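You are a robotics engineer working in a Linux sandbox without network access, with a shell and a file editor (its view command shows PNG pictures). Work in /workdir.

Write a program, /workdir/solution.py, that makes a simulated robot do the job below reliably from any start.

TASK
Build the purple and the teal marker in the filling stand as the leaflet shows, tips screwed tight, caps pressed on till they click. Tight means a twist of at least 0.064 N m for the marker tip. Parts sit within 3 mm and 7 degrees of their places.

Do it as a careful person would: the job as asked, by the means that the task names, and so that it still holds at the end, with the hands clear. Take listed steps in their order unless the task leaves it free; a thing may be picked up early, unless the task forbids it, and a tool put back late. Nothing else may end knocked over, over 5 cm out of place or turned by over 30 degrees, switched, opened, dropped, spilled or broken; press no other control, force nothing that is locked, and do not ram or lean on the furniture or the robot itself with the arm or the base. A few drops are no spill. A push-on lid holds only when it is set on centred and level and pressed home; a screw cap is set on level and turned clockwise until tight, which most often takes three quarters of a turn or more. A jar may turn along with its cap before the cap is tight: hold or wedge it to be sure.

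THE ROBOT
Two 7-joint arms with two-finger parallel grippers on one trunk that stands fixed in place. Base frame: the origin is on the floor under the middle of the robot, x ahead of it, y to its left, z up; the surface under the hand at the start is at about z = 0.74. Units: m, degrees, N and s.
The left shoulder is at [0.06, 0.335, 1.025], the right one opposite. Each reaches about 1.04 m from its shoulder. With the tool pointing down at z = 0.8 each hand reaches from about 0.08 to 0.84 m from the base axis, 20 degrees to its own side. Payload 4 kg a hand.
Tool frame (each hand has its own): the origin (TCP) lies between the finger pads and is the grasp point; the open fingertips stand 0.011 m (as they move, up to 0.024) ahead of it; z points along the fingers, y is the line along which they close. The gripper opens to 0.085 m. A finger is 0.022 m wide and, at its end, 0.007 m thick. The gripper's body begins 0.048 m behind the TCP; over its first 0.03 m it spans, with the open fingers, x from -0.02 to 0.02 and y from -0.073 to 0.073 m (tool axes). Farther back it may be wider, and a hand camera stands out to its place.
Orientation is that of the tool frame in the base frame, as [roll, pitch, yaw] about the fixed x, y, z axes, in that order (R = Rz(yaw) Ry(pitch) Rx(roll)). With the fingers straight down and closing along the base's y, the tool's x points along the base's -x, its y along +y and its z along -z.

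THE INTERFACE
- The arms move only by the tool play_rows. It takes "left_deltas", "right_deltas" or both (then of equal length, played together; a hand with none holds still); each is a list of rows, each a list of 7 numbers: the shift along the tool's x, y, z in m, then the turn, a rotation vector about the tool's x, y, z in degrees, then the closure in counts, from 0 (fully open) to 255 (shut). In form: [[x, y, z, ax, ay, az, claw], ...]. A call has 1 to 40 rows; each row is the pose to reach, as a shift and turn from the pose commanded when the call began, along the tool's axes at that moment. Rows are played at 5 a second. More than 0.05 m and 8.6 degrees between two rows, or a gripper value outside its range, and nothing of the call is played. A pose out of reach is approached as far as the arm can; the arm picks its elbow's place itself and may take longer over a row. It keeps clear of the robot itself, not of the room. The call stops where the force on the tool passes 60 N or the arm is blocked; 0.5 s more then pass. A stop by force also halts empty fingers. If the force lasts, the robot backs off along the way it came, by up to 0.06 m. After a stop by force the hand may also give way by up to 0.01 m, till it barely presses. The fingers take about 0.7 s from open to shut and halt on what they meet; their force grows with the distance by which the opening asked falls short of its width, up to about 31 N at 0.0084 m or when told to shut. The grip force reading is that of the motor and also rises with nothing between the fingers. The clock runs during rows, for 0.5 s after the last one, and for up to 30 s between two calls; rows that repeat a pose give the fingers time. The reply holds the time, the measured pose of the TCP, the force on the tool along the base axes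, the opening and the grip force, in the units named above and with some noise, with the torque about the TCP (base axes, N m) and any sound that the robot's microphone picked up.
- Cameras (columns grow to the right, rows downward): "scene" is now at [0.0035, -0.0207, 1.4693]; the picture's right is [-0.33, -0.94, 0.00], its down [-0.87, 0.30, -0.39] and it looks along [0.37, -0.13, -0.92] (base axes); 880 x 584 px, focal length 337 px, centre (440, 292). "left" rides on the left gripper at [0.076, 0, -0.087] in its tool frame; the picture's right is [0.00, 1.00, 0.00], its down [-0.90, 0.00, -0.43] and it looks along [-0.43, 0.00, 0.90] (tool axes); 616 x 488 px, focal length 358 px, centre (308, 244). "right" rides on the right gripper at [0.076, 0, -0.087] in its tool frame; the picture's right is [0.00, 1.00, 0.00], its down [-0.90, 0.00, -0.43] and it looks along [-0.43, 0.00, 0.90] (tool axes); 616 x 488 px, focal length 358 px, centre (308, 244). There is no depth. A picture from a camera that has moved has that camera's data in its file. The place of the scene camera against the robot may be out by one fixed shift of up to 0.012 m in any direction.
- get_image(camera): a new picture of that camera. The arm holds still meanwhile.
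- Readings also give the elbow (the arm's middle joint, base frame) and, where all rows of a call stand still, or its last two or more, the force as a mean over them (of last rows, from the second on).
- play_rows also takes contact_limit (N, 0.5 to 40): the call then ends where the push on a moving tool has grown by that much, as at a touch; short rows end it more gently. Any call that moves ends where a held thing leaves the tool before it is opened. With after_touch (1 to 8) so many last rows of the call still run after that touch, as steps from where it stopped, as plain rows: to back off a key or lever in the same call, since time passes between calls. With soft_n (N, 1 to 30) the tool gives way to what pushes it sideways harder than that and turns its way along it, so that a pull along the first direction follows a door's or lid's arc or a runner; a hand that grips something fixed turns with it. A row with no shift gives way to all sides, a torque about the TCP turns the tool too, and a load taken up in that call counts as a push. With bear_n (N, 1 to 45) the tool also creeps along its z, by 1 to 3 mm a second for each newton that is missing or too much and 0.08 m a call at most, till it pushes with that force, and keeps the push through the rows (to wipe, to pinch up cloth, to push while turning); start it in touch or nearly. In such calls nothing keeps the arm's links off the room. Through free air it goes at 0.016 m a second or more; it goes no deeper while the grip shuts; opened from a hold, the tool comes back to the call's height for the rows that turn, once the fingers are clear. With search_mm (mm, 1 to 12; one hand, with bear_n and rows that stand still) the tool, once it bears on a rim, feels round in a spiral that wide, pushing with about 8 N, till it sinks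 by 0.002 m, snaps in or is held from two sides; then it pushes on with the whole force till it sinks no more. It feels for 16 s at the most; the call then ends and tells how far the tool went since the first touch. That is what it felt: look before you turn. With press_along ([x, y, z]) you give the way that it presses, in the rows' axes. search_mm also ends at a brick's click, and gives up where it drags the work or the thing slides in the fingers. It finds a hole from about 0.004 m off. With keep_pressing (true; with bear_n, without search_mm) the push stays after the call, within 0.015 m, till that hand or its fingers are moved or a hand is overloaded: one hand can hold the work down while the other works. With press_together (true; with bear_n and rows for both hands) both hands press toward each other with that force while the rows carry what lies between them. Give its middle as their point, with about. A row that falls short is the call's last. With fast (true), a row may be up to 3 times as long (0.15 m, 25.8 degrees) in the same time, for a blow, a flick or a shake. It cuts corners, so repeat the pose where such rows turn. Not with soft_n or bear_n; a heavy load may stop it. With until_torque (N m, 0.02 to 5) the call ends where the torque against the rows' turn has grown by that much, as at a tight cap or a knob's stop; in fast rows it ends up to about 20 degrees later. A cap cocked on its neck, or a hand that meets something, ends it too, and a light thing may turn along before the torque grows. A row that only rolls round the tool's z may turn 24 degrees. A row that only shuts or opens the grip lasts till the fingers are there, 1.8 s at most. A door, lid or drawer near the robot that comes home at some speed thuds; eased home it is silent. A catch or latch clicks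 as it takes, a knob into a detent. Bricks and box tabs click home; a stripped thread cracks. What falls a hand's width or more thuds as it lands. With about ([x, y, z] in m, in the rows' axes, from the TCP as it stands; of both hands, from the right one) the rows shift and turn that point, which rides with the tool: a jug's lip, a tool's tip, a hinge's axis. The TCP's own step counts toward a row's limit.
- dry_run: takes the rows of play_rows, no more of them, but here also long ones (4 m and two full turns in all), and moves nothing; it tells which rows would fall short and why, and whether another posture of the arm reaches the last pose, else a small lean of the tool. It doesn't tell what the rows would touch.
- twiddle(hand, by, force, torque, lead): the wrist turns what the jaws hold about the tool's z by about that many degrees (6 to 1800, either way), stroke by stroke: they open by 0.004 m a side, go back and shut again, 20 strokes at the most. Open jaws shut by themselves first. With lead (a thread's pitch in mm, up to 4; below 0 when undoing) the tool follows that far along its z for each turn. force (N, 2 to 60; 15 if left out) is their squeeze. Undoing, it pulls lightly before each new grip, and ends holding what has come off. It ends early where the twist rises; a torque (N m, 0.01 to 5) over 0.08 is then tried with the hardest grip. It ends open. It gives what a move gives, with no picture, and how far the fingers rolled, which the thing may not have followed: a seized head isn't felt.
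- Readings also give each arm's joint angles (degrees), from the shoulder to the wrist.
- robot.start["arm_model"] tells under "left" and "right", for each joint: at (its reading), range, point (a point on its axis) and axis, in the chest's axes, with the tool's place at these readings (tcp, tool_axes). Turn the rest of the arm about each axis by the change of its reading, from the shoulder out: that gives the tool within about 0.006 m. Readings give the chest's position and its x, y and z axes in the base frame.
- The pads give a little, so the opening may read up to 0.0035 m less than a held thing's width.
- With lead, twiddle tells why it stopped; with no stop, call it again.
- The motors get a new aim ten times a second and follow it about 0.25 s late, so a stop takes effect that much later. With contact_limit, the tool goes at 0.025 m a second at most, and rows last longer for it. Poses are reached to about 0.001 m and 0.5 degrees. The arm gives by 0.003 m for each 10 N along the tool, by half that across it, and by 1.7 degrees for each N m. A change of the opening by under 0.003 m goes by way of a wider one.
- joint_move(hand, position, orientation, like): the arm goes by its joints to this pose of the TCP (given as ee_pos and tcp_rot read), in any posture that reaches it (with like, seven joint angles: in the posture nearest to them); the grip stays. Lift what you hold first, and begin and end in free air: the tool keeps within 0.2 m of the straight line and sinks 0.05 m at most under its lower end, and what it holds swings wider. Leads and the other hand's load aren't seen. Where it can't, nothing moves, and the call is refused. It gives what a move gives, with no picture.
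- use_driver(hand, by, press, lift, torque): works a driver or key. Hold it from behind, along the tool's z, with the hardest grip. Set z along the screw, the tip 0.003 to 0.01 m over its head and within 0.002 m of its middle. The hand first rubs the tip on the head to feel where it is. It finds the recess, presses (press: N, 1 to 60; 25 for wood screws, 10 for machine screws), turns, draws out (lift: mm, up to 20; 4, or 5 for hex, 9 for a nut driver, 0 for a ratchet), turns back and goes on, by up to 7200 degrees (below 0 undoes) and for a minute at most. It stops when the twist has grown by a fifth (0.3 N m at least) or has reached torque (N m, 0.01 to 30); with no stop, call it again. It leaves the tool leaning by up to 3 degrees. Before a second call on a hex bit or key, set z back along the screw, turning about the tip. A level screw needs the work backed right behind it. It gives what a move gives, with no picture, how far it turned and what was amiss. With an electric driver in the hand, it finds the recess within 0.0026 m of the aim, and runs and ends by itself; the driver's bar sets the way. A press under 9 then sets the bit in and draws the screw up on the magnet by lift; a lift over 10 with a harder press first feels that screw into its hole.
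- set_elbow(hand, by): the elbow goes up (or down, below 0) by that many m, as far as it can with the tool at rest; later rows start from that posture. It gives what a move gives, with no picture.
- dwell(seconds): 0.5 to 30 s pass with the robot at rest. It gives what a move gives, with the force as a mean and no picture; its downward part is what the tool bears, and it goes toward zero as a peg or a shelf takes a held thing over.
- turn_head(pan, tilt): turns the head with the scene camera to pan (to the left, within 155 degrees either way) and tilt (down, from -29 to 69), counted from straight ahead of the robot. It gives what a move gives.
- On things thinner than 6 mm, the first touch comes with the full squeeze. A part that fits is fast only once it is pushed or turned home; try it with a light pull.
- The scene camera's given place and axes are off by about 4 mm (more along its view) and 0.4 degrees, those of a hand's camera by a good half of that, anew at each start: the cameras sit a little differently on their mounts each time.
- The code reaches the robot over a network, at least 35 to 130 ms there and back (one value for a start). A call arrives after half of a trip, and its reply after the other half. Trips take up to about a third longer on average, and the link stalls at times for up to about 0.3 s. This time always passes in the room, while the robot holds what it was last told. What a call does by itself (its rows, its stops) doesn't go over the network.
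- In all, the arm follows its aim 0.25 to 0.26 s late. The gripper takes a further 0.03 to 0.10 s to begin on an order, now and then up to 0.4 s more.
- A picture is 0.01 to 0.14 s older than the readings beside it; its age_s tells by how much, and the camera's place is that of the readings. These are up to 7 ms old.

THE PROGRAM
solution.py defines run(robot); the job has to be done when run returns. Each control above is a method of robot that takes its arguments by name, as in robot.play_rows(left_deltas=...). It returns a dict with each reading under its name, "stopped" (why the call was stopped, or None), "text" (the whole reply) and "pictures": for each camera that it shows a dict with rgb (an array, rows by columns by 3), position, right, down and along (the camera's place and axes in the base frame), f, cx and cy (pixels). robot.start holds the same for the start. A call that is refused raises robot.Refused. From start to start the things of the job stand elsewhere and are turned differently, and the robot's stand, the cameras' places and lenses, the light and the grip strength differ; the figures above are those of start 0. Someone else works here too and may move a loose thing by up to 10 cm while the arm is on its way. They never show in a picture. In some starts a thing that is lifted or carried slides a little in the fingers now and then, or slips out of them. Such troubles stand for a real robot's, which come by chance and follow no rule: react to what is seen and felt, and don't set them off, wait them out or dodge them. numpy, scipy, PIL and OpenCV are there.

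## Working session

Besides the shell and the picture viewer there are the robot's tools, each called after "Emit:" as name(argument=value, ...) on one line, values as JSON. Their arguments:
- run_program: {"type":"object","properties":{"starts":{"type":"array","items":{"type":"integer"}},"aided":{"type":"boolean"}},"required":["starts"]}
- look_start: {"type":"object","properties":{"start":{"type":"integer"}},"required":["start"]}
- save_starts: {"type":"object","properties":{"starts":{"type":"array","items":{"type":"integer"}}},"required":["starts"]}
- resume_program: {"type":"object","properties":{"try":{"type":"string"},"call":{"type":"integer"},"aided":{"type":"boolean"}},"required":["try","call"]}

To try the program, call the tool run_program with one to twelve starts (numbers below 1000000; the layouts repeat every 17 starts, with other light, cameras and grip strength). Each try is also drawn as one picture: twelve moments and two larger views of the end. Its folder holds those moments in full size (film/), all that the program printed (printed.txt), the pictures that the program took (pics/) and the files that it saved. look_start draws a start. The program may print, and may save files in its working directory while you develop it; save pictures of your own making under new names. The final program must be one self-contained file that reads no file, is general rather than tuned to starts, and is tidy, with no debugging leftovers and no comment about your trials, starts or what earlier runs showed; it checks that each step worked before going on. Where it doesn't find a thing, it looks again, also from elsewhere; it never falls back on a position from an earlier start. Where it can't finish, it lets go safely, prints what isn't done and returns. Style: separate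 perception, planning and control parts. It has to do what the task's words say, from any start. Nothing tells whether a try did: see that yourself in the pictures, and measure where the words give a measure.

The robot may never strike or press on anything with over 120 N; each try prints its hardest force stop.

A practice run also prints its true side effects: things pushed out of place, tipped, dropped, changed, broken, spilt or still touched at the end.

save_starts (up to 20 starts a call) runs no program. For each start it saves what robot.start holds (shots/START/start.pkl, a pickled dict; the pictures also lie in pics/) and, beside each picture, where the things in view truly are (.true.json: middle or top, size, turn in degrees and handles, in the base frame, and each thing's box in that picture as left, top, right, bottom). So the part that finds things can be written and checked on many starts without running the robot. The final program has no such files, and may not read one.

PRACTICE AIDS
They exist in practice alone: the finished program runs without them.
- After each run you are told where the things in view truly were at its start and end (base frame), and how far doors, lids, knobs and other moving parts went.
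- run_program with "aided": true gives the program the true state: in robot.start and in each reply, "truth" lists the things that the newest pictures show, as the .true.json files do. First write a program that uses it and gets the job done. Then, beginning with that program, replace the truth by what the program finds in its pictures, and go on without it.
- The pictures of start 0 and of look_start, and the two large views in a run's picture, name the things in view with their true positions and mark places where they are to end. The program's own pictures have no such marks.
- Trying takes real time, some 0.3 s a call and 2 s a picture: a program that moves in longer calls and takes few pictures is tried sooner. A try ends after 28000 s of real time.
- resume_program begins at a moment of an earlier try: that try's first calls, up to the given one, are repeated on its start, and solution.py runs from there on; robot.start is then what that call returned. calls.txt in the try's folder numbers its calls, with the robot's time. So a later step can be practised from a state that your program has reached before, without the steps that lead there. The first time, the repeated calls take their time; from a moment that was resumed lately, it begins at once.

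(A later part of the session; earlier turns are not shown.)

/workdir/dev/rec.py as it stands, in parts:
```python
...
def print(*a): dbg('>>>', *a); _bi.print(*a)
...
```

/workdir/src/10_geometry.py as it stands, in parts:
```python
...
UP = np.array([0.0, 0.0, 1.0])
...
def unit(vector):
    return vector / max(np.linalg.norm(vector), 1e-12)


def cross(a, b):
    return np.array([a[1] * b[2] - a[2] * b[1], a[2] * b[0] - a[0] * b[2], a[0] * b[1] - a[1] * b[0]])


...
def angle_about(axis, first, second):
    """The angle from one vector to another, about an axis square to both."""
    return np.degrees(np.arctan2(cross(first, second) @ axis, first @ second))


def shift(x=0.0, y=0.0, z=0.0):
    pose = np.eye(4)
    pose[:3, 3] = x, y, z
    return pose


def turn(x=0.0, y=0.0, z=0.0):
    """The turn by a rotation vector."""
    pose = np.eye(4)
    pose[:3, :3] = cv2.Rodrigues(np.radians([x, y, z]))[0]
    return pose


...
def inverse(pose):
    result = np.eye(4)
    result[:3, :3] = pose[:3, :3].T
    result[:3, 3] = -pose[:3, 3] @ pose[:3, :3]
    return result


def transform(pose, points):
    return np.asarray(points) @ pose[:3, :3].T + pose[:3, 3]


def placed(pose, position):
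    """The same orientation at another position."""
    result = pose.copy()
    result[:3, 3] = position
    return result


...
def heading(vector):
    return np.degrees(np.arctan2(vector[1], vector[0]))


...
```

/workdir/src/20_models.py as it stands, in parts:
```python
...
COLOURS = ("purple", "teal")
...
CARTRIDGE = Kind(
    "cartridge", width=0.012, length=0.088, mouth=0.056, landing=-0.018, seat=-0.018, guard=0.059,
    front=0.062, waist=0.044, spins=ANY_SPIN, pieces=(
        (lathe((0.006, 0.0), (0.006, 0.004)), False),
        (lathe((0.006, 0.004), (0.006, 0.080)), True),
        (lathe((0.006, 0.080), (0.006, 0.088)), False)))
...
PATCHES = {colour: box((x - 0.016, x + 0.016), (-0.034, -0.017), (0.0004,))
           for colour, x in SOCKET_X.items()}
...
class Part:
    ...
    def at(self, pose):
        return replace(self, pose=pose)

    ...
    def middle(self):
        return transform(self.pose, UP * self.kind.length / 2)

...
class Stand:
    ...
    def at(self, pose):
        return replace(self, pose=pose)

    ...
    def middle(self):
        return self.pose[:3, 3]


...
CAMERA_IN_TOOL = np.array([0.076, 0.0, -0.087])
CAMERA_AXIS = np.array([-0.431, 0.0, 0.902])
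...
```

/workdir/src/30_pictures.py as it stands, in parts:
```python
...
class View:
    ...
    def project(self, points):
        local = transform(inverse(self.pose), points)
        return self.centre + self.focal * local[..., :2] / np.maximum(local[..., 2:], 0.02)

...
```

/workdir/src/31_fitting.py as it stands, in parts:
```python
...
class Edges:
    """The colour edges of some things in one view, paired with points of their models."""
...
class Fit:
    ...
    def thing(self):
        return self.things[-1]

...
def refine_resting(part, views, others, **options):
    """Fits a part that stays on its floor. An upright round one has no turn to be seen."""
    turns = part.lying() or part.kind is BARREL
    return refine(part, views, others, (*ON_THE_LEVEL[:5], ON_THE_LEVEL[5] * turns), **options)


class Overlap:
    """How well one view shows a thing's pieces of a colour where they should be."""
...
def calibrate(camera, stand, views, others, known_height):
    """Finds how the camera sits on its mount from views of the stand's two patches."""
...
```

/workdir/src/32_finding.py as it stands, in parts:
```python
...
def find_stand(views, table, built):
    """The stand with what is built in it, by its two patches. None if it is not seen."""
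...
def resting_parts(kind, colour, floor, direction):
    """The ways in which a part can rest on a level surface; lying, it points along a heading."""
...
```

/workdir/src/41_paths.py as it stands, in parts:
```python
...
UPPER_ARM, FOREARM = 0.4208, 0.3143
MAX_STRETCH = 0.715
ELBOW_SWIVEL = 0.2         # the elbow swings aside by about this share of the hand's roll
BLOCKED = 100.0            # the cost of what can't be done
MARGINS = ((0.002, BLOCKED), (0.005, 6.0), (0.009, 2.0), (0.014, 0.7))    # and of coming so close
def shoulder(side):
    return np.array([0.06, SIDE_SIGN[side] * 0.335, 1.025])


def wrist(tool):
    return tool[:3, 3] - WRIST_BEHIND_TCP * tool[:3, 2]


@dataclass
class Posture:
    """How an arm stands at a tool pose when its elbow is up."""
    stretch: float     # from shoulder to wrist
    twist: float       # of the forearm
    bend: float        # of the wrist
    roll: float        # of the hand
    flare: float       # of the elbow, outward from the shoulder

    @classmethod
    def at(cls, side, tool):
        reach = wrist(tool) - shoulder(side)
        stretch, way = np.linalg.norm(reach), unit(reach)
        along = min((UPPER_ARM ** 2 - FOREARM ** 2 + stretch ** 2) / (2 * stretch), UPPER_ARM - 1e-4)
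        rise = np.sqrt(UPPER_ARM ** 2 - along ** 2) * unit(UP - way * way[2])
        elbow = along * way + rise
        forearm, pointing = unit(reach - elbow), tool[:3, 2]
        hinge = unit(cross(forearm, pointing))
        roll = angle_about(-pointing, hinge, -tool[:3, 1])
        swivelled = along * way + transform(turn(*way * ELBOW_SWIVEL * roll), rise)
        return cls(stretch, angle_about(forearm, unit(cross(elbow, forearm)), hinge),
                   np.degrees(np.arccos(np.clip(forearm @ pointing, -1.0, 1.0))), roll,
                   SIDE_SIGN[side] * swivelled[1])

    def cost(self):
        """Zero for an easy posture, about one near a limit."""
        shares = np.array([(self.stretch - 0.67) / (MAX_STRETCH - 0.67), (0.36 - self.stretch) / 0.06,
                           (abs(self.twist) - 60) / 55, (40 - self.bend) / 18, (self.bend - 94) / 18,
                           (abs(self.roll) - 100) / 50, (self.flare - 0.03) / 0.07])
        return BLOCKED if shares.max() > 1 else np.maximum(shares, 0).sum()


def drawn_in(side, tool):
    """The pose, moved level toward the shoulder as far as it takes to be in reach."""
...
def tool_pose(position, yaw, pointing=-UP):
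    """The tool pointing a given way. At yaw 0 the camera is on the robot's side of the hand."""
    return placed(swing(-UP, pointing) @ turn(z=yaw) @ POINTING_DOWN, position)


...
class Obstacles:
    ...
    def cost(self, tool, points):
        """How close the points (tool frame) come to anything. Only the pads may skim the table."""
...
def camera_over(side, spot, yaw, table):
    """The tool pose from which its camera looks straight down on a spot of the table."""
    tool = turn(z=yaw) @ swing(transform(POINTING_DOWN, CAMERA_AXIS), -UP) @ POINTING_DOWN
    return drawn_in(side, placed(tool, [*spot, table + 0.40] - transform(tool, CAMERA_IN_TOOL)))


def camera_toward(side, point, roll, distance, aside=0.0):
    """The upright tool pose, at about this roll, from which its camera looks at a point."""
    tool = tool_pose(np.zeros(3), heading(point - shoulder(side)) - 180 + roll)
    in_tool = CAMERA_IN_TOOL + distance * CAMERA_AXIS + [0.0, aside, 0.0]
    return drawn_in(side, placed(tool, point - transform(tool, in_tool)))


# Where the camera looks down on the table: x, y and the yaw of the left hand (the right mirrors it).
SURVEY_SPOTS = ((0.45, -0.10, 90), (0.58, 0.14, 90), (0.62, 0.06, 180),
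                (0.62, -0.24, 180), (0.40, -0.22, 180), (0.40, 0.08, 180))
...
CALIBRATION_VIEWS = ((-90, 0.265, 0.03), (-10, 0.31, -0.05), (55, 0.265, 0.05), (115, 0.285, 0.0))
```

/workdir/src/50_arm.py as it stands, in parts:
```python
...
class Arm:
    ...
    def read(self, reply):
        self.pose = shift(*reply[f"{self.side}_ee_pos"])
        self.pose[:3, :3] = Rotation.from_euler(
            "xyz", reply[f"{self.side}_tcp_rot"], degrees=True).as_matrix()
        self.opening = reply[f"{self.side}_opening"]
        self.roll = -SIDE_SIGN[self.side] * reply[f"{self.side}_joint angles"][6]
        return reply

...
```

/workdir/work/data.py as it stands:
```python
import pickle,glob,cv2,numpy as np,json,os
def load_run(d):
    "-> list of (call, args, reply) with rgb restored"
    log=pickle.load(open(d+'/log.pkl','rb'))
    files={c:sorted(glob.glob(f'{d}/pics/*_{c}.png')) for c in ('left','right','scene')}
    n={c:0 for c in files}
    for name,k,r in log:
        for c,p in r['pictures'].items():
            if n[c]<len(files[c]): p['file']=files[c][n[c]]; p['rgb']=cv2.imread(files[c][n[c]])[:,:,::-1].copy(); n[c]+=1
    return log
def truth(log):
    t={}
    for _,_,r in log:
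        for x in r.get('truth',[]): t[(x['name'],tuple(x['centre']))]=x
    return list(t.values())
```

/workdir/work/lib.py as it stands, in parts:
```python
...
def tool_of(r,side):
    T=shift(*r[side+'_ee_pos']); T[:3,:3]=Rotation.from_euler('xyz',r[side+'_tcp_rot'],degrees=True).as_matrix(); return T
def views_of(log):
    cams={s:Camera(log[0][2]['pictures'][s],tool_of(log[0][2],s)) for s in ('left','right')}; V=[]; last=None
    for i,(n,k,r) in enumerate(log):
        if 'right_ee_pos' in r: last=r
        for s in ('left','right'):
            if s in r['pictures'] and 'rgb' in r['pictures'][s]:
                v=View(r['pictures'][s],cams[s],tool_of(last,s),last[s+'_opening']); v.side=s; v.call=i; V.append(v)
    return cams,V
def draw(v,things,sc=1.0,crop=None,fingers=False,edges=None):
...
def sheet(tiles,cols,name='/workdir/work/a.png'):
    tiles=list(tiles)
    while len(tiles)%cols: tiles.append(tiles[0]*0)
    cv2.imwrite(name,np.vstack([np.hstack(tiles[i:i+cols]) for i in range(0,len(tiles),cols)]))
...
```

Emit:
run_program(starts=[1], aided=true)

```text
start 1: the program ran to its end; ended at 437 s after 217 calls; force stops 0; side effects: none; picture: runs/013_start1/film.png
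truly, at the start (base frame, m): filling stand middle [0.456, 0.106, 0.759], turned 5.0 degrees; marker barrel middle [0.52, -0.045, 0.751], turned -107.0 degrees; ink cartridge middle [0.652, 0.016, 0.79], turned -94.0 degrees; marker barrel middle [0.558, -0.172, 0.751], turned -127.0 degrees; ink cartridge middle [0.656, 0.072, 0.79], turned -94.0 degrees; marker tip middle [0.509, 0.013, 0.767], turned 67.0 degrees; marker cap middle [0.692, -0.092, 0.756], turned 74.0 degrees; marker tip middle [0.379, -0.078, 0.767], turned 112.0 degrees; marker cap middle [0.738, -0.05, 0.756], turned 130.0 degrees; communion board middle [0.55, 0.295, 0.752], turned -90.0 degrees; communion cup middle [0.675, 0.25, 0.759], turned -90.0 degrees; communion cup middle [0.68, 0.315, 0.759], turned -90.0 degrees; communion cup middle [0.68, 0.185, 0.759], turned -90.0 degrees; communion cup middle [0.675, 0.38, 0.759], turned -90.0 degrees; flask cap middle [0.515, 0.485, 0.748], turned 90.0 degrees; juice flask middle [0.605, 0.485, 0.779], turned -90.0 degrees
truly, at the end (base frame, m): filling stand middle [0.456, 0.106, 0.759], turned 5.0 degrees; marker barrel middle [0.416, 0.102, 0.791], turned 6.0 degrees; ink cartridge middle [0.652, 0.016, 0.79], turned -94.0 degrees; marker barrel middle [0.495, 0.109, 0.791], turned 5.0 degrees; ink cartridge middle [0.656, 0.072, 0.79], turned -94.0 degrees; marker tip middle [0.509, 0.013, 0.767], turned 67.0 degrees; marker cap middle [0.692, -0.092, 0.756], turned 74.0 degrees; marker tip middle [0.379, -0.078, 0.767], turned 112.0 degrees; marker cap middle [0.738, -0.05, 0.756], turned 130.0 degrees; flask cap middle [0.515, 0.485, 0.748], turned 90.0 degrees; communion board middle [0.55, 0.295, 0.752], turned -90.0 degrees
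purple cartridge: it is not where it was
purple cartridge: it is not where it was
purple cartridge: it is not where it was
purple cartridge: it is not where it was
purple cartridge: the right arm stopped short (stopped in row 11 (right hand): the arm was blocked (upper arm on something outside); the commanded pose is now the measured one)
purple cartridge: the right arm stopped short (stopped in row 3 (right hand): the arm was blocked (upper arm on something outside); the commanded pose is now the measured one)
purple cartridge: the right arm stopped short (stopped in row 4 (right hand): the arm was blocked; the commanded pose is now the measured one)
teal cartridge: the right arm stopped short (stopped in row 5 (right hand): the arm was blocked (upper arm on something outside); the commanded pose is now the measured one)
teal cartridge: it is not where it was
teal cartridge: it is not where it was
teal cartridge: it is not where it was
teal cartridge: the right arm stopped short (stopped in row 15 (right hand): the arm was blocked (upper arm on something outside); the commanded pose is now the measured one)
teal cartridge: the right arm stopped short (stopped in row 9 (right hand): the arm was blocked (upper arm on something outside); the commanded pose is now the measured one)
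teal cartridge: the right arm stopped short (stopped in row 9 (right hand): the arm was blocked (upper arm on something outside); the commanded pose is now the measured one)
Not done: purple cartridge, teal cartridge, purple tip, teal tip, purple cap, teal cap.
```

```bash
cd /workdir && cat > work/lg.sh <<'E'
#!/bin/bash
# lg.sh run [from] [to] [width]: compact log
sed -E "s/play_rows //; s/np.float64//g; s/\{'stretch.*//; s/ +/ /g; s/; the commanded pose is now the measured one//g" /workdir/runs/$1/log.txt | grep -v picture | sed -n "${2:-1},${3:-9999}p" | cut -c1-${4:-200}
E
chmod +x work/lg.sh; work/lg.sh 013_start1 1 125 230
```

```text
 #1 t=5.5 l 24 [0.2941, 0.3483, 1.0541] [180.0, -0.3, -20.6] F [-0.6, 0.0, -0.3] w 0.0852 J [-24, -10, -16, 113, -3, 76, 30] 
 #2 t=7.0 l 5 [0.2701, 0.3601, 1.0605] [-179.7, 0.0, 0.0] F [0.6, -0.1, 0.2] w 0.0852 J [-28, -13, -15, 115, -3, 78, 14] 
== survey purple barrel
 #3 t=10.8 r 16 [0.4501, -0.1318, 1.0287] [-180.0, -25.6, 89.9] F [-0.1, 1.0, -0.3] w 0.0853 J [-5, 16, -18, 98, -23, 63, 87] 
 #5 t=13.5 r 10 [0.5789, 0.1094, 1.0278] [179.9, -25.6, 90.0] F [0.5, -0.2, -0.2] w 0.0853 J [24, 44, -16, 51, -11, 72, 58] 
 #7 t=17.3 r 16 [0.5899, 0.0607, 1.0296] [179.9, -25.3, 0.2] F [-0.4, 0.3, -0.1] w 0.0853 J [56, 37, 23, 65, 3, 61, -40] 
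 #9 t=20.2 r 11 [0.5887, -0.2391, 1.0283] [179.9, -25.7, 0.1] F [-0.1, -0.1, 0.0] w 0.0853 J [29, 16, 21, 98, -2, 42, -9] 
 #11 t=22.8 r 10 [0.3683, -0.221, 1.0288] [180.0, -25.6, 0.0] F [0.3, 0.5, 0.0] w 0.0853 J [46, -12, 11, 126, 23, 46, -47] 
 #13 t=25.6 r 11 [0.3699, 0.0816, 1.0295] [180.0, -25.5, -0.1] F [-0.1, 0.2, 1.3] w 0.0853 J [64, 22, -4, 89, 28, 63, -79] 
* find_stand (0.5s) (array([454.7, 106.6, 778. ]), (4.4))
 #15 t=29.8 r 15 [0.5036, 0.1021, 0.9293] [179.9, 0.0, -41.8] F [0.3, -0.4, 0.0] w 0.0853 J [43, 48, -2, 54, 1, 78, -87] 
 #17 t=33.4 r 15 [0.53, 0.1029, 0.9713] [-180.0, -0.1, 38.2] F [0.1, 1.2, 0.6] w 0.0853 J [37, 52, -17, 41, 13, 88, -10] 
 #19 t=36.7 r 13 [0.3974, 0.1326, 0.9301] [179.9, -0.1, 103.3] F [0.1, 0.9, -0.3] w 0.0853 J [38, 45, -32, 68, 23, 74, 34] 
 #21 t=39.7 r 12 [0.4099, 0.1202, 0.9477] [179.9, -0.2, 163.1] F [-0.6, 0.9, -0.6] w 0.0853 J [31, 47, -46, 66, 32, 79, 90] 
* calibrate (0.2s) (True, array([455.6, 106.2, 777.1]), array([ 76.1, 0.6, -89.8]), (0.29))
* find_parts (9.1s) teal cap [737.9 -49.4 755.6] | teal barrel [ 557.9 -171.6 749.6] lying -37 | purple barrel [519.9 -45. 749.6] lying -16 | purple cap [691.3 -91.6 755.6] | purple cartridge [652. 15.9 789.1] | teal cartridge [65
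== take cost 10.9 right purple barrel tool [544. -52.1 767.7] yaw 164 tilt 20 lean 70 spin None lying True 
 #23 t=55.4 r 24 [0.5283, -0.033, 0.887] [-173.9, 16.7, 5.0] F [0.1, 0.3, 0.5] w 0.0368 J [21, 52, -12, 59, -3, 83, -24] 
 #24 t=57.0 r 5 [0.544, -0.0509, 0.8773] [180.0, 20.0, -16.2] F [-0.6, -0.1, 0.7] w 0.0368 J [20, 54, -8, 55, -7, 86, -40] 
* track_resting (0.1s) (array([519.2, -44.7, 749.6]), 'moved', array([-0.7, 0.3, 0. ]), (0.3))
 #26 t=58.3 r 3 [0.5449, -0.052, 0.7972] [-179.9, 19.9, -16.6] F [-0.4, 0.7, -0.5] w 0.0368 J [20, 59, -7, 60, -7, 76, -38] 
 #27 t=60.3 r 7 {'contact_limit': 4.0} [0.5427, -0.0528, 0.7703] [-179.9, 19.9, -16.6] F [-0.1, 0.3, -0.3] w 0.0368 J [20, 61, -7, 61, -7, 73, -38] 
* track_resting (0.1s) (array([518.9, -44.9, 749.6]), 'moved', array([-0.3, -0.2, 0. ]), (0.1))
 #29 t=61.4 r 2 [0.5427, -0.0521, 0.7673] [-179.9, 20.2, -16.9] F [-0.4, -0.7, -1.2] w 0.0368 J [20, 62, -7, 61, -7, 73, -38] 
 #30 t=63.0 r 3 [0.543, -0.0519, 0.7678] [-179.9, 20.1, -16.9] F [0.0, 0.2, 0.9] w 0.0211 J [20, 62, -7, 61, -7, 73, -38] 
 #31 t=65.1 r 8 [0.5434, -0.0514, 0.8073] [-179.9, 20.1, -16.9] F [0.0, 0.2, -1.2] w 0.0211 J [20, 59, -7, 60, -7, 77, -39] 
== lay cost 9.7 right purple barrel tool [ 414.1 -182.3 767.8] yaw -135 tilt 20 lean 70 spin None lying True 
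 #32 t=68.5 r 13 [0.4139, -0.1824, 0.8791] [179.9, 20.2, 44.8] F [0.2, -0.1, 0.2] w 0.0211 J [16, 37, -18, 94, 16, 72, 5] 
* track_held (0.0s) ('foot', array([-57.8, 0.1, 40.7]), 'moved', array([-0.1, 0.1, 0.2]), array([-0. , 0.3, -0. ]))
 #34 t=70.0 r 4 [0.4139, -0.1811, 0.786] [-180.0, 20.2, 45.3] F [0.1, 0.3, 0.1] w 0.0211 J [18, 46, -16, 98, 19, 59, 2] 
 #35 t=72.7 r 11 {'contact_limit': 4.0} [0.4143, -0.1829, 0.7684] [-180.0, 20.2, 44.7] F [0.2, 0.4, 0.9] w 0.0211 J [18, 48, -15, 98, 19, 57, 1] 
 #36 t=74.1 r 3 [0.4143, -0.1829, 0.7684] [-180.0, 20.2, 44.7] F [-0.7, -0.1, 0.7] w 0.0347 J [18, 48, -15, 98, 19, 57, 1] 
 #37 t=76.3 r 8 [0.4146, -0.1827, 0.8289] [-180.0, 20.2, 44.7] F [0.3, 0.9, -0.4] w 0.0347 J [17, 41, -16, 96, 17, 65, 3] 
== take cost 3.7 left purple barrel tool [ 407.6 -188.7 767.3] yaw 45 tilt 35 lean -55 spin None lying True 
 #38 t=80.2 r 16 [0.2706, -0.3599, 1.0606] [179.7, 0.1, 0.0] F [-0.1, -0.3, 0.2] w 0.0347 J [-8, -13, 0, 115, 0, 78, 8] 
 #39 t=85.2 l 22 [0.4617, 0.0577, 0.9296] [180.0, -0.4, -120.3] F [-0.3, -0.2, 0.6] w 0.0852 J [11, 35, -37, 88, 22, 64, 67] 
 #41 t=89.0 l 15 [0.4675, 0.0295, 0.9695] [179.9, 0.1, -39.9] F [0.8, -0.2, 0.0] w 0.0852 J [26, 32, -17, 80, 9, 70, -4] 
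 #43 t=92.2 l 13 [0.4687, 0.1677, 0.9292] [-179.9, -0.1, 24.8] F [0.8, -0.2, 0.1] w 0.0852 J [20, 25, -2, 98, 1, 58, -47] 
 #45 t=95.3 l 12 [0.4602, 0.1527, 0.9473] [179.8, 0.2, 85.2] F [-1.0, -0.6, -0.3] w 0.0852 J [32, 23, 12, 97, -5, 60, -104] 
* calibrate (0.1s) (True, array([455.7, 106.2, 777.1]), array([ 75.1, 0. , -79.4]), (0.14))
 #47 t=101.3 l 24 [0.421, -0.0923, 0.8958] [157.2, -11.5, -70.8] F [-0.4, 0.7, -0.9] w 0.0363 J [17, 49, -37, 75, 2, 63, 29] 
 #48 t=104.2 l 11 [0.4082, -0.1882, 0.8779] [-179.9, -34.7, -135.2] F [0.5, 1.0, 0.2] w 0.0363 J [18, 64, -55, 63, 14, 65, 80] 
* track_resting (0.0s) (array([ 396.9, -199.9, 749.6]), 'moved', array([0.5, 0.1, 0. ]), (0.0))
 #50 t=105.7 l 4 [0.4079, -0.1875, 0.7966] [179.8, -35.4, -134.7] F [-0.8, 0.1, -0.9] w 0.0363 J [18, 71, -53, 66, 16, 57, 83] 
 #51 t=107.6 l 7 {'contact_limit': 4.0} [0.4083, -0.1904, 0.7691] [-179.8, -35.1, -135.0] F [0.0, -0.8, -0.1] w 0.0363 J [19, 73, -52, 66, 17, 55, 84] 
* track_resting (0.1s) (array([ 397.1, -200.3, 749.6]), 'moved', array([ 0.2, -0.4, 0. ]), (0.0))
 #53 t=108.7 l 2 [0.4088, -0.189, 0.7671] [179.9, -34.7, -135.2] F [0.7, 0.6, 1.0] w 0.0363 J [19, 74, -52, 65, 17, 56, 84] 
 #54 t=110.1 l 3 [0.4088, -0.1891, 0.7672] [179.8, -34.7, -135.2] F [0.2, -0.2, 0.0] w 0.0206 J [19, 74, -52, 65, 17, 56, 84] 
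 #55 t=112.1 l 7 [0.4078, -0.1883, 0.8079] [179.9, -34.7, -135.2] F [0.3, 0.5, -0.2] w 0.0206 J [19, 70, -53, 65, 16, 58, 83] 
== seat cost 0.6 left purple barrel tool [417.5 84.9 806.2] yaw 95 tilt 55 lean -55 spin 90 lying False 
 #56 t=118.3 l 28 [0.418, 0.0852, 0.8659] [-179.9, 55.4, -84.5] F [0.2, -0.4, -0.4] w 0.0206 J [45, 63, -16, 63, 36, 108, 19] 
* track_held (0.4s) ('foot', array([38.4, -0.1, 48.5]), 'moved', array([-0.2, -0.1, 0.3]), array([0., 0., 0.]))
* fit_marker (0.0s) (array([0.1, 1.1, 0. ]), (0.2), 'seat', array([416. , 103.4]), array([195]), array([210]))
 #58 t=119.8 l 2 [0.4176, 0.0852, 0.8466] [-179.9, 55.4, -84.5] F [0.6, 0.6, 0.0] w 0.0206 J [46, 65, -16, 63, 36, 107, 18] 
* track_held (0.4s) ('foot', array([38.7, -0.2, 48.1]), 'moved', array([ 0.3, -0. , -0.4]), array([0. , 0.5, 0. ]))
* fit_marker (0.0s) (array([-0., 0., 0.]), (0.22), 'seat', array([416. , 103.3]), array([187]), array([198]))
 #60 t=121.3 l 2 [0.4178, 0.0851, 0.8393] [-179.9, 55.4, -84.0] F [-0.4, 0.3, -0.4] w 0.0206 J [45, 66, -16, 63, 36, 106, 18] 
-- insert goal [417.7 85.2 806.1] off [ 0.1 -0.1 33.2]
 #61 t=124.4 l 13 {'contact_limit': 4.0} [0.4177, 0.0851, 0.8069] [179.5, 56.1, -84.5] F [0.4, 0.8, 2.2] w 0.0206 J [46, 69, -15, 61, 36, 105, 17] 
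-- inserted off [ 0. -0.1 0.8]
 #62 t=125.8 l 3 [0.4174, 0.0851, 0.806] [179.5, 56.1, -84.5] F [0.6, -0.9, 0.6] w 0.0348 J [46, 70, -15, 61, 36, 105, 17] 
 #63 t=128.0 l 8 [0.4164, 0.0851, 0.8664] [179.6, 56.0, -84.4] F [0.3, -0.4, 0.7] w 0.0348 J [46, 64, -15, 62, 36, 109, 19] 
== inspect purple barrel
 #64 t=131.2 l 13 [0.4185, 0.0939, 0.8831] [-179.8, 0.2, -78.2] F [0.3, -0.9, 0.5] w 0.0854 J [12, 31, -31, 103, 20, 52, 26] 
 #66 t=135.0 l 16 [0.4263, 0.1042, 0.8827] [-179.9, 0.3, 12.0] F [0.2, 0.0, 0.2] w 0.0854 J [26, 28, -7, 103, 4, 49, -47] 
* fit_marker (0.1s) (array([-0. , -0.9, 0. ]), (0.34), 'seat', array([415.7, 102.7]), array([210, 212]), array([244, 239]))
* measure_top (0.2s) ('over seat', (-0.6))
== take cost 3.8 right teal barrel tool [ 570.6 -181.2 767.3] yaw 143 tilt 35 lean 55 spin None lying True 
 #68 t=139.7 l 19 [0.269, 0.3604, 1.0612] [-180.0, -0.3, 0.0] F [0.2, -0.6, -0.9] w 0.0854 J [2, -14, 8, 115, 2, 78, 5] 
 #69 t=144.6 r 21 [0.5703, -0.1801, 0.8769] [-179.9, 35.3, -36.6] F [-0.4, -0.2, 0.2] w 0.0368 J [2, 59, -4, 52, -20, 96, -39] 
* track_resting (0.1s) (array([ 557.2, -171.2, 749.6]), 'moved', array([-0.6, 0.4, 0. ]), (0.0))
 #71 t=145.9 r 3 [0.5703, -0.1804, 0.7973] [179.8, 34.9, -37.2] F [0.4, -0.4, -0.1] w 0.0368 J [2, 65, -3, 55, -19, 88, -36] 
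 #72 t=147.8 r 7 {'contact_limit': 4.0} [0.5696, -0.1809, 0.77] [-179.7, 35.1, -36.4] F [0.1, 0.5, 0.0] w 0.0368 J [2, 67, -3, 55, -19, 86, -35] 
* track_resting (0.1s) (array([ 555.8, -170.1, 749.6]), 'moved', array([-1.5, 1. , 0. ]), (0.1))
 #74 t=149.0 r 2 [0.5688, -0.1799, 0.7666] [179.8, 34.9, -37.2] F [-0.5, -0.5, 0.1] w 0.0368 J [2, 67, -3, 56, -19, 85, -35] 
 #75 t=150.5 r 3 [0.5689, -0.1799, 0.7669] [179.8, 34.9, -37.2] F [0.3, -0.1, 0.6] w 0.0207 J [2, 67, -3, 56, -19, 85, -35] 
 #76 t=152.5 r 7 [0.5686, -0.1797, 0.8068] [179.7, 34.9, -37.2] F [0.4, 0.4, -0.8] w 0.0207 J [2, 64, -3, 55, -19, 89, -36] 
== seat cost 1.4 right teal barrel tool [497.2 93. 806.4] yaw -85 tilt 55 lean 55 spin 270 lying False 
 #77 t=160.9 r 39 [0.5005, 0.0787, 0.9154] [-168.4, -53.2, 82.7] F [-0.9, 0.0, 0.6] w 0.0207 J [-12, 58, -55, 94, -17, 30, 83] 
 #78 t=162.5 r 5 [0.4967, 0.0923, 0.8668] [-179.7, -54.9, 95.3] F [0.5, -0.7, -0.5] w 0.0207 J [-11, 65, -57, 96, -12, 22, 91] 
* track_held (0.0s) ('foot', array([-38.1, 0. , 47.5]), 'moved', array([ 0.6, 0. , -0.7]), array([ 0., -0., -0.]))
* fit_marker (0.0s) (array([-0.5, 0.2, 0. ]), (0.12), 'seat', array([495.1, 110.4]), array([88]), array([94]))
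 #80 t=163.6 r 2 [0.4969, 0.0937, 0.8456] [179.9, -55.2, 95.6] F [0.5, -0.1, -0.4] w 0.0207 J [-11, 68, -57, 96, -11, 20, 92] 
* track_held (0.0s) ('foot', array([-37.8, 0. , 47.2]), 'moved', array([ 0.3, 0. , -0.3]), array([-0. , 0.1, -0. ]))
* fit_marker (0.0s) (array([0. , 0.2, 0. ]), (0.08), 'seat', array([495.1, 110.5]), array([112]), array([125]))
 #82 t=164.7 r 2 [0.4968, 0.0935, 0.8386] [179.9, -55.2, 95.1] F [0.6, -0.6, 0.4] w 0.0207 J [-11, 68, -56, 97, -11, 19, 93] 
-- insert goal [496.6 93.5 805.1] off [ 0.2 0. 33.5]
 #83 t=167.8 r 13 {'contact_limit': 4.0} [0.4969, 0.0933, 0.8046] [179.9, -55.0, 95.6] F [-0.6, 1.4, 0.0] w 0.0207 J [-11, 73, -56, 96, -9, 17, 94] 
-- inserted off [ 0.3 -0.2 -0.5]
 #84 t=169.2 r 3 [0.4973, 0.093, 0.8045] [179.9, -55.0, 95.6] F [-0.2, -0.1, -0.2] w 0.0348 J [-11, 73, -56, 96, -9, 18, 94] 
 #85 t=171.4 r 8 [0.4971, 0.0925, 0.8654] [179.9, -55.0, 95.6] F [0.8, 0.6, 1.5] w 0.0348 J [-11, 65, -57, 96, -11, 22, 90] 
== inspect teal barrel
 #86 t=175.0 r 15 [0.4947, 0.1215, 0.8819] [179.9, 0.0, 90.5] F [0.1, -0.1, -0.4] w 0.085 J [42, 52, -9, 57, 8, 72, 40] 
 #88 t=178.8 r 16 [0.5059, 0.111, 0.8839] [179.9, 0.0, 0.7] F [0.1, -0.5, 0.2] w 0.085 J [49, 51, 10, 57, -8, 73, -39] 
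* fit_marker (0.1s) (array([ 0.4, -0.4, 0. ]), (0.01), 'seat', array([495.6, 109.7]), array([109, 231]), array([194, 294]))
* measure_top (0.1s) ('over seat', (-0.4))
== take cost 0.1 right purple cartridge tool [652. 15.9 833.3] yaw -150 tilt 12 lean 12 spin None lying False 
 #90 t=181.9 r 8 [0.6525, 0.016, 0.9425] [180.0, -11.7, 30.0] F [-1.2, 0.4, 0.4] w 0.0279 J [32, 48, 3, 52, -3, 68, 1] 
* track_resting (0.0s) None
>>> purple cartridge: it is not where it was
 #92 t=183.2 r 2 [0.6524, 0.0157, 0.9431] [179.8, -11.9, 30.0] F [0.8, -0.1, -0.2] w 0.0397 J [32, 48, 3, 53, -3, 67, 1] 
 #93 t=185.3 r 8 [0.6521, 0.0159, 1.0139] [179.8, -12.0, 30.0] F [-0.3, -0.4, 0.0] w 0.0397 J [32, 47, 3, 42, -2, 79, 1] 
== survey purple cartridge
 #94 t=188.7 r 12 [0.4499, -0.132, 1.0275] [-179.9, -25.5, 90.0] F [-0.4, 0.1, 0.3] w 0.0849 J [-6, 16, -19, 98, -22, 63, 87] 
 #96 t=191.3 r 10 [0.5795, 0.1083, 1.0287] [-179.9, -25.5, 90.0] F [0.5, 0.4, -0.2] w 0.0849 J [24, 44, -16, 50, -10, 72, 58] 
 #98 t=195.2 r 16 [0.5895, 0.0608, 1.0275] [-179.8, -25.6, -0.2] F [-0.3, -0.1, 0.1] w 0.0849 J [56, 37, 23, 66, 3, 60, -41] 
 #100 t=198.0 r 11 [0.5889, -0.2402, 1.0289] [179.9, -25.5, 0.1] F [0.8, 0.5, 0.1] w 0.0849 J [28, 16, 20, 97, -2, 42, -9] 
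 #102 t=200.7 r 10 [0.3693, -0.2203, 1.0266] [179.9, -25.5, 0.2] F [0.0, 1.0, -0.7] w 0.0849 J [46, -11, 11, 126, 23, 46, -47] 
 #104 t=203.5 r 11 [0.3692, 0.0802, 1.0284] [-180.0, -25.6, 0.1] F [0.1, -0.4, -0.8] w 0.0849 J [64, 21, -4, 89, 29, 62, -79] 
* find_stand (0.5s) (array([455.7, 106.2, 777.1]), (5.3))
* find_parts (5.8s) teal cap [738.1 -49.5 755.6] | purple cap [691.6 -91.7 755.6] | purple cartridge [652. 15.8 789.1] | teal cartridge [656.1 71.5 789.1] | purple tip [508.6 13.6 766.6] | teal tip [379. -77.6 766.6]
== take cost 0.1 right purple cartridge tool [652. 15.8 833.3] yaw -150 tilt 12 lean 12 spin None lying False 
 #106 t=213.3 r 11 [0.651, 0.0139, 0.9433] [-179.9, -12.1, 29.8] F [-0.8, 0.6, -0.1] w 0.0278 J [24, 49, -16, 54, 14, 67, -7] 
* track_resting (0.0s) None
>>> purple cartridge: it is not where it was
 #108 t=214.6 r 2 [0.6509, 0.0141, 0.943] [-179.9, -12.1, 29.7] F [-0.3, -0.2, 0.5] w 0.0398 J [24, 49, -16, 54, 14, 67, -7] 
 #109 t=216.8 r 8 [0.6513, 0.0157, 1.0135] [-179.9, -12.2, 29.8] F [-0.2, -0.7, 0.4] w 0.0398 J [25, 48, -16, 43, 13, 79, -6] 
== survey purple cartridge
 #110 t=220.2 r 12 [0.4513, -0.1321, 1.0276] [179.8, -25.5, 89.9] F [0.7, 0.5, -0.1] w 0.0856 J [-28, 22, -51, 97, -8, 59, 74] 
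 #112 t=222.8 r 10 [0.5777, 0.1086, 1.0277] [-179.8, -25.5, 89.8] F [0.1, -0.5, 0.2] w 0.0856 J [17, 48, -37, 50, 7, 71, 49] 
 #114 t=226.6 r 16 [0.5901, 0.0617, 1.0278] [180.0, -25.6, 0.4] F [0.8, 0.1, -0.3] w 0.0856 J [45, 36, 1, 65, 19, 62, -50] 
 #116 t=229.5 r 11 [0.5869, -0.2405, 1.028] [-179.9, -25.2, -0.1] F [-1.2, 0.4, -0.6] w 0.0856 J [12, 16, -1, 97, 8, 43, -17] 
 #118 t=232.1 r 10 [0.3703, -0.2202, 1.0267] [-180.0, -25.6, -0.1] F [0.1, 0.2, -0.2] w 0.0856 J [21, -10, -8, 125, 16, 44, -39] 
 #120 t=235.0 r 11 [0.3686, 0.0804, 1.0272] [-180.0, -25.6, -0.1] F [-0.3, -0.2, -0.1] w 0.0856 J [48, 24, -28, 89, 39, 67, -88] 
* find_stand (0.5s) (array([455.8, 106.2, 777.1]), (5.3))
```

```bash
cd /workdir/work && cat > t9.py <<'E'
from lib import *
log=load_run('../runs/013_start1'); cams,V=views_of(log)
byc={v.call:v for v in V}
R=[v for v in V if v.side=='right' and v.call<23]
st=find_stand(R[:7],0.74,()); st=calibrate(cams['right'],st,R,[],False)
c=[list(resting_parts(CARTRIDGE,col,0.7391,0))[0] for col in COLOURS]
c=[c[0].at(shift(0.652,0.0159)@c[0].pose),c[1].at(shift(0.6561,0.0715)@c[1].pose)]
v=byc[91]; f=refine_resting(c[0],[v],[c[1]],reaches=(12,6,3,2)); print(f.matched,f.expected,f.thing.middle(),Overlap(v,f.thing,'purple',[c[1]]).score)
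tiles=[draw(v,[],450,(v.project(c[0].middle()),50)),draw(v,[f.thing],450,(v.project(c[0].middle()),50),edges=Edges(v,[f.thing],[],3,False))]
for k in (57,78+1,87,89): tiles.append(draw(byc[k],[],450,((308,244),308)))
sheet(tiles,3)
for i,(n,k,r) in enumerate(log):
    if 'right_elbow' in r and n!='start' and 'right_deltas' in k and i>88 and i<175:
        T=tool_of(r,'right'); w=wrist(T)-shoulder('right'); way=unit(w); e=np.array(r['right_elbow'])-shoulder('right'); e-=way*(e@way)
        print(i,r['right_elbow'],round(r['right_joint angles'][6]),'swivel %.0f'%angle_about(way,unit(UP-way*way[2]),unit(e)),end=' | ')
E
python t9.py
```

```text
[11] [29] [0.652 0.016 0.789] 0.8282208588957055
90 [0.331, -0.1681, 1.3045] 1 swivel -2 | 92 [0.3297, -0.1687, 1.3036] 1 swivel -2 | 93 [0.3251, -0.1743, 1.3102] 1 swivel -1 | 94 [0.1734, -0.3476, 1.4276] 87 swivel 7 | 96 [0.3304, -0.2184, 1.3273] 58 swivel 14 | 98 [0.2068, -0.123, 1.363] -41 swivel -14 | 100 [0.1672, -0.2801, 1.4276] -9 swivel -6 | 102 [0.01, -0.3908, 1.4378] -47 swivel 4 | 104 [0.1326, -0.1972, 1.418] -79 swivel 3 | 106 [0.3474, -0.2098, 1.3058] -7 swivel 14 | 108 [0.3529, -0.2063, 1.3035] -7 swivel 14 | 109 [0.3442, -0.2064, 1.3097] -6 swivel 15 | 110 [0.1933, -0.4085, 1.4137] 74 swivel 21 | 112 [0.3567, -0.2481, 1.3096] 49 swivel 31 | 114 [0.2404, -0.1584, 1.3664] -50 swivel 1 | 116 [0.1747, -0.31, 1.4275] -17 swivel 0 | 118 [-0.0107, -0.3641, 1.4393] -39 swivel -3 | 120 [0.1789, -0.2106, 1.4096] -88 swivel 14 | 122 [0.3831, -0.2432, 1.2825] -16 swivel 33 | 124 [0.3807, -0.2429, 1.2824] -16 swivel 32 | 125 [0.3685, -0.2334, 1.2907] -13 swivel 34 | 126 [0.2444, -0.4961, 1.3631] 50 swivel 46 | 128 [0.393, -0.2721, 1.2771] 39 swivel 51 | 130 [0.2787, -0.1951, 1.3576] -61 swivel 17 | 132 [0.1892, -0.3613, 1.4227] -30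 swivel 12 | 134 [-0.0343, -0.3206, 1.4343] -28 swivel -12 | 136 [0.2332, -0.2189, 1.3892] -96 swivel 28 | 138 [0.4082, -0.2649, 1.251] -22 swivel 49 | 140 [0.4082, -0.2649, 1.251] -22 swivel 49 | 141 [0.3939, -0.2504, 1.2653] -18 swivel 51 | 142 [0.3155, -0.5307, 1.2927] 26 swivel 68 | 143 [0.3155, -0.5307, 1.2927] 26 swivel 68 | 144 [0.2995, -0.5218, 1.3138] 28 swivel 69 | 145 [0.3097, -0.5395, 1.2919] 29 swivel 69 | 147 [0.3014, -0.5338, 1.3063] 31 swivel 65 | 148 [0.3005, -0.5296, 1.3017] 31 swivel 66 | 149 [0.2824, -0.5161, 1.3307] 34 swivel 65 | 150 [0.297, -0.5374, 1.3023] 32 swivel 65 | 152 [0.3348, -0.491, 1.3002] 30 swivel 64 | 153 [0.3374, -0.4933, 1.2982] 30 swivel 65 | 154 [0.319, -0.4767, 1.322] 32 swivel 64 | 155 [0.2967, -0.5411, 1.3032] 32 swivel 65 | 157 [0.3248, -0.4872, 1.3124] 32 swivel 60 | 158 [0.3299, -0.4863, 1.3074] 32 swivel 61 | 159 [0.3113, -0.4743, 1.3333] 34 swivel 61 | 160 [0.285, -0.5364, 1.3175] 36 swivel 61 | 162 [0.4113, -0.2858, 1.2542] 34 swivel 64 | 164 [0.3123, -0.2162, 1.3414] -66 swivel 30 | 166 [0.2064, -0.4009, 1.4146] -40 swivel 22 | 168 [-0.0488, -0.2766, 1.4256] -13 swivel -21 | 170 [-0.0174, -0.0979, 1.3693] -41 swivel -40 | 172 [0.2352, -0.0302, 1.2624] -21 swivel -43 | 174 [0.2363, -0.0288, 1.2634] -21 swivel -43 | 
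```

View /workdir/work/a.png

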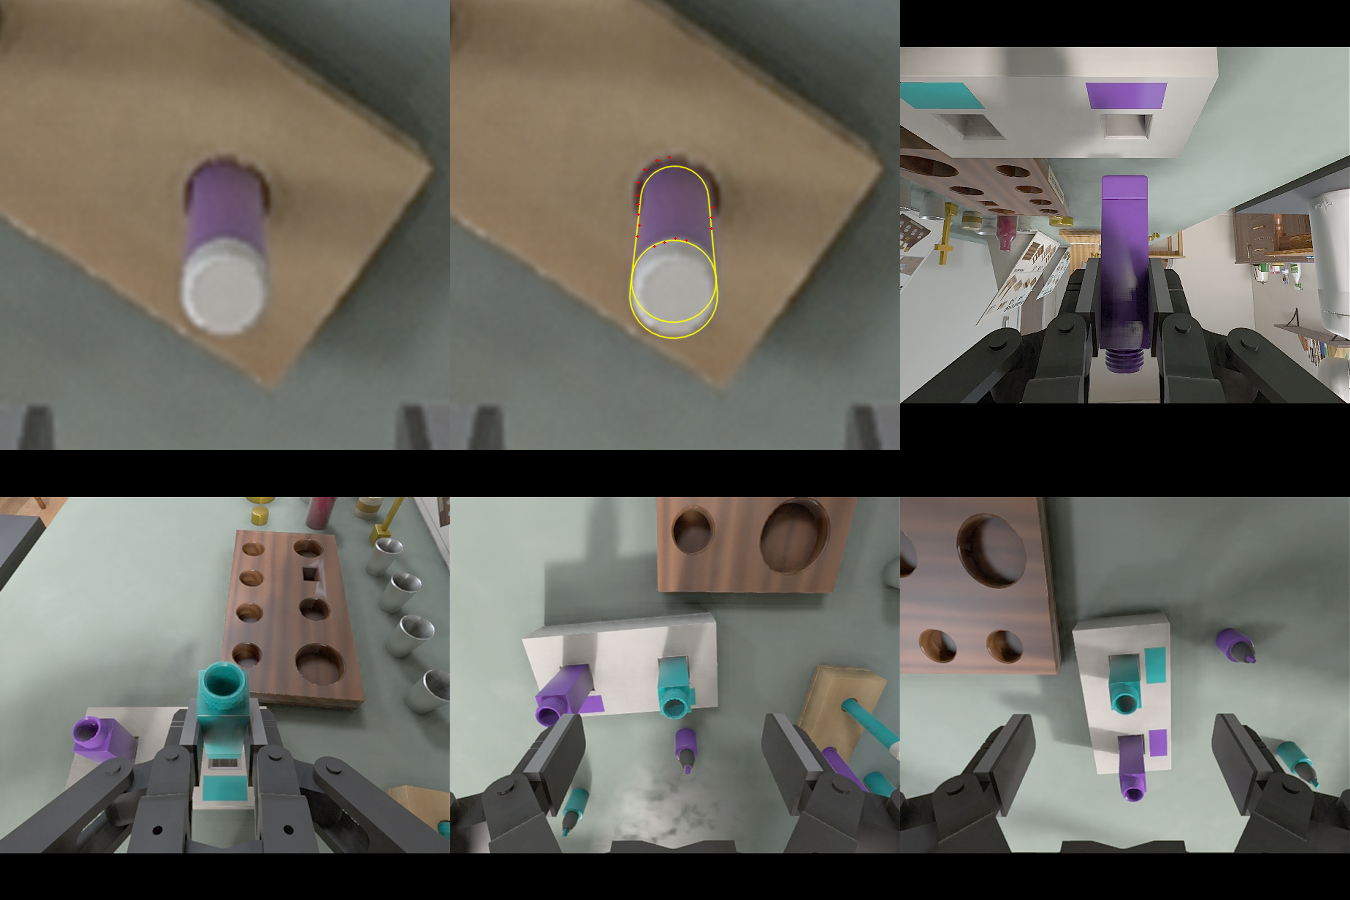

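```bash
cd /workdir && python - <<'E'
def sub(f,a,b,cnt=1):
    s=open(f).read(); assert a in s,(f,a); open(f,'w').write(s.replace(a,b,cnt))
f='src/41_paths.py'
sub(f,'''ELBOW_SWIVEL = 0.2         # the elbow swings aside by about this share of the hand's roll
''','')
sub(f,'''    flare: float       # of the elbow, outward from the shoulder
''','')
s=open(f).read()
a=s.index('        reach = wrist(tool) - shoulder(side)\n'); b=s.index('    def cost(self):\n        """Zero')
s=s[:a]+'''        reach, elbow = wrist(tool) - shoulder(side), top_elbow(side, tool) - shoulder(side)
        forearm, pointing = unit(reach - elbow), tool[:3, 2]
        hinge = unit(cross(forearm, pointing))
        return cls(np.linalg.norm(reach), angle_about(forearm, unit(cross(elbow, forearm)), hinge),
                   np.degrees(np.arccos(np.clip(forearm @ pointing, -1.0, 1.0))),
                   angle_about(-pointing, hinge, -tool[:3, 1]))

'''+s[b:]
s=s.replace('''@dataclass
class Posture:''','''def top_elbow(side, tool):
    """Where the elbow is when it stands as high as it can."""
    reach = wrist(tool) - shoulder(side)
    stretch, way = np.linalg.norm(reach), unit(reach)
    along = min((UPPER_ARM ** 2 - FOREARM ** 2 + stretch ** 2) / (2 * stretch), UPPER_ARM - 1e-4)
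    return shoulder(side) + along * way + np.sqrt(UPPER_ARM ** 2 - along ** 2) * unit(UP - way * way[2])


@dataclass
class Posture:''')
s=s.replace('(abs(self.roll) - 100) / 50, (self.flare - 0.03) / 0.07])','(abs(self.roll) - 100) / 50])')
a=s.index('def camera_toward'); b=s.index('# Where the camera looks down')
s=s[:a]+'''def camera_toward(side, point, roll, distance, aside=0.0, lean=(0.0, 0.0)):
    """The tool pose, at about this roll, from which its camera looks at a point. The lean makes
    the tool point away from the shoulder and to the left of that."""
    away = heading(point - shoulder(side))
    tool = tool_pose(np.zeros(3), away - 180 + roll, unit(transform(turn(z=away), [*lean, -1.0])))
    in_tool = CAMERA_IN_TOOL + distance * CAMERA_AXIS + [0.0, aside, 0.0]
    return drawn_in(side, placed(tool, point - transform(tool, in_tool)))


'''+s[b:]
open(f,'w').write(s)
E
cd work && cat > c1.py <<'E'
from lib import *
rng=np.random.default_rng(0)
M=np.eye(4); M[:3,3]=CAMERA_IN_TOOL; M[:3,:3]=np.column_stack([[0,1,0],[-.902,0,-.431],CAMERA_AXIS])
P=np.vstack(list(PATCHES.values())); S=shift(.5,.06,.778)@turn(z=30)
def obs(x,tools,noise):
    out=[]
    for t,n in zip(tools,noise):
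        c=t@shift(*n[:3])@turn(*n[3:])@M@shift(*x[:3])@turn(*x[3:6]); l=transform(inverse(c)@S@shift(*x[6:9])@turn(z=x[9]),P); out.append(358*l[:,:2]/l[:,2:])
    return np.array(out).ravel()
def ev(name,des,over=True,side='right'):
    tools=[camera_toward(side,S[:3,3],*d) for d in des]; cs=[round(Posture.at(side,t).cost(),1) for t in tools]
    if over: tools+=[camera_over('right',(x,y),-a,.74) for x,y,a in (SURVEY_SPOTS[i] for i in (0,1,2,5))]
    z=np.zeros((len(tools),6)); sd=np.array([.003]*3+[.3]*3+[.01,.01,.003 if over else .0003,5]); o=obs(np.zeros(10),tools,z)
    J=np.array([(obs(np.eye(10)[i]*sd*.01,tools,z)-o)*100 for i in range(10)]).T; A=np.linalg.solve(J.T@J/.15**2+np.eye(10),J.T/.15**2)
    E=[]
    for _ in range(200):
        x=A@(obs(np.zeros(10),tools,rng.normal(size=z.shape)*([.0001]*3+[.04]*3))-o+rng.normal(size=len(o))*.2)*sd
        p=np.array([0,0,.04]); E.append([*(transform(M@shift(*x[:3])@turn(*x[3:6])@inverse(M),p)-p),x[8]])
    print(name,(np.std(E,0)*1e3).round(2),cs,[round(t[2,3],2) for t in tools[:len(des)]])
old=CALIBRATION_VIEWS
new=((-90,.22,.03,(0,.55)),(-20,.22,-.04,(.55,0)),(45,.22,.04,(0,-.55)),(115,.22,0,(0,0)))
new2=((-100,.21,.0,(0.1,-.6)),(-35,.21,-.0,(.1,.6)),(35,.21,.0,(0.1,-.6)),(100,.21,0,(0.1,.6)))
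new3=((-100,.21,.0,(0.1,.6)),(-35,.30,-.04,(.0,0)),(35,.19,.04,(0.6,0)),(100,.21,0,(0.1,-.6)))
new4=((-100,.20,.0,(0.1,.6)),(-60,.20,.0,(0.1,-.6)),(0,.30,-.06,(.0,0)),(60,.20,.0,(0.1,.6)),(100,.20,0,(0.1,-.6)))
for n,d in (('old',old),('new',new),('new2',new2),('new3',new3),('new4',new4)):
    ev(n,d); ev(n+' left',d,False,'left')
E
python c1.py
```

```text
old [0.29 0.27 0.87 0.68] [np.float64(0.0), np.float64(0.5), np.float64(0.0), np.float64(0.2)] [np.float64(0.93), np.float64(0.97), np.float64(0.93), np.float64(0.95)]
old left [0.4  0.55 0.52 0.01] [np.float64(0.0), np.float64(0.0), np.float64(0.0), np.float64(0.2)] [np.float64(0.93), np.float64(0.97), np.float64(0.93), np.float64(0.95)]
new [0.13 0.11 0.28 0.19] [np.float64(0.0), 100.0, np.float64(0.0), np.float64(0.3)] [np.float64(0.87), np.float64(0.88), np.float64(0.86), np.float64(0.89)]
new left [0.12 0.19 0.43 0.33] [np.float64(0.0), 100.0, np.float64(0.0), np.float64(0.3)] [np.float64(0.87), np.float64(0.88), np.float64(0.86), np.float64(0.89)]
new2 [0.12 0.11 0.22 0.13] [np.float64(0.7), np.float64(0.0), np.float64(0.0), np.float64(0.7)] [np.float64(0.87), np.float64(0.86), np.float64(0.86), np.float64(0.87)]
new2 left [0.14 0.12 0.18 0.15] [np.float64(0.8), np.float64(0.0), np.float64(0.0), np.float64(0.8)] [np.float64(0.87), np.float64(0.86), np.float64(0.86), np.float64(0.87)]
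new3 [0.14 0.12 0.27 0.21] [np.float64(0.0), np.float64(0.0), 100.0, np.float64(0.0)] [np.float64(0.86), np.float64(0.96), np.float64(0.84), np.float64(0.86)]
new3 left [0.17 0.13 0.34 0.22] [np.float64(0.0), np.float64(0.0), 100.0, np.float64(0.0)] [np.float64(0.86), np.float64(0.96), np.float64(0.84), np.float64(0.86)]
new4 [0.11 0.09 0.19 0.13] [np.float64(0.0), np.float64(0.0), np.float64(0.5), np.float64(0.0), np.float64(0.0)] [np.float64(0.85), np.float64(0.86), np.float64(0.96), np.float64(0.86), np.float64(0.85)]
new4 left [0.11 0.1  0.18 0.14] [np.float64(0.0), np.float64(0.0), np.float64(0.0), np.float64(0.0), np.float64(0.0)] [np.float64(0.85), np.float64(0.86), np.float64(0.96), np.float64(0.86), np.float64(0.85)]
```

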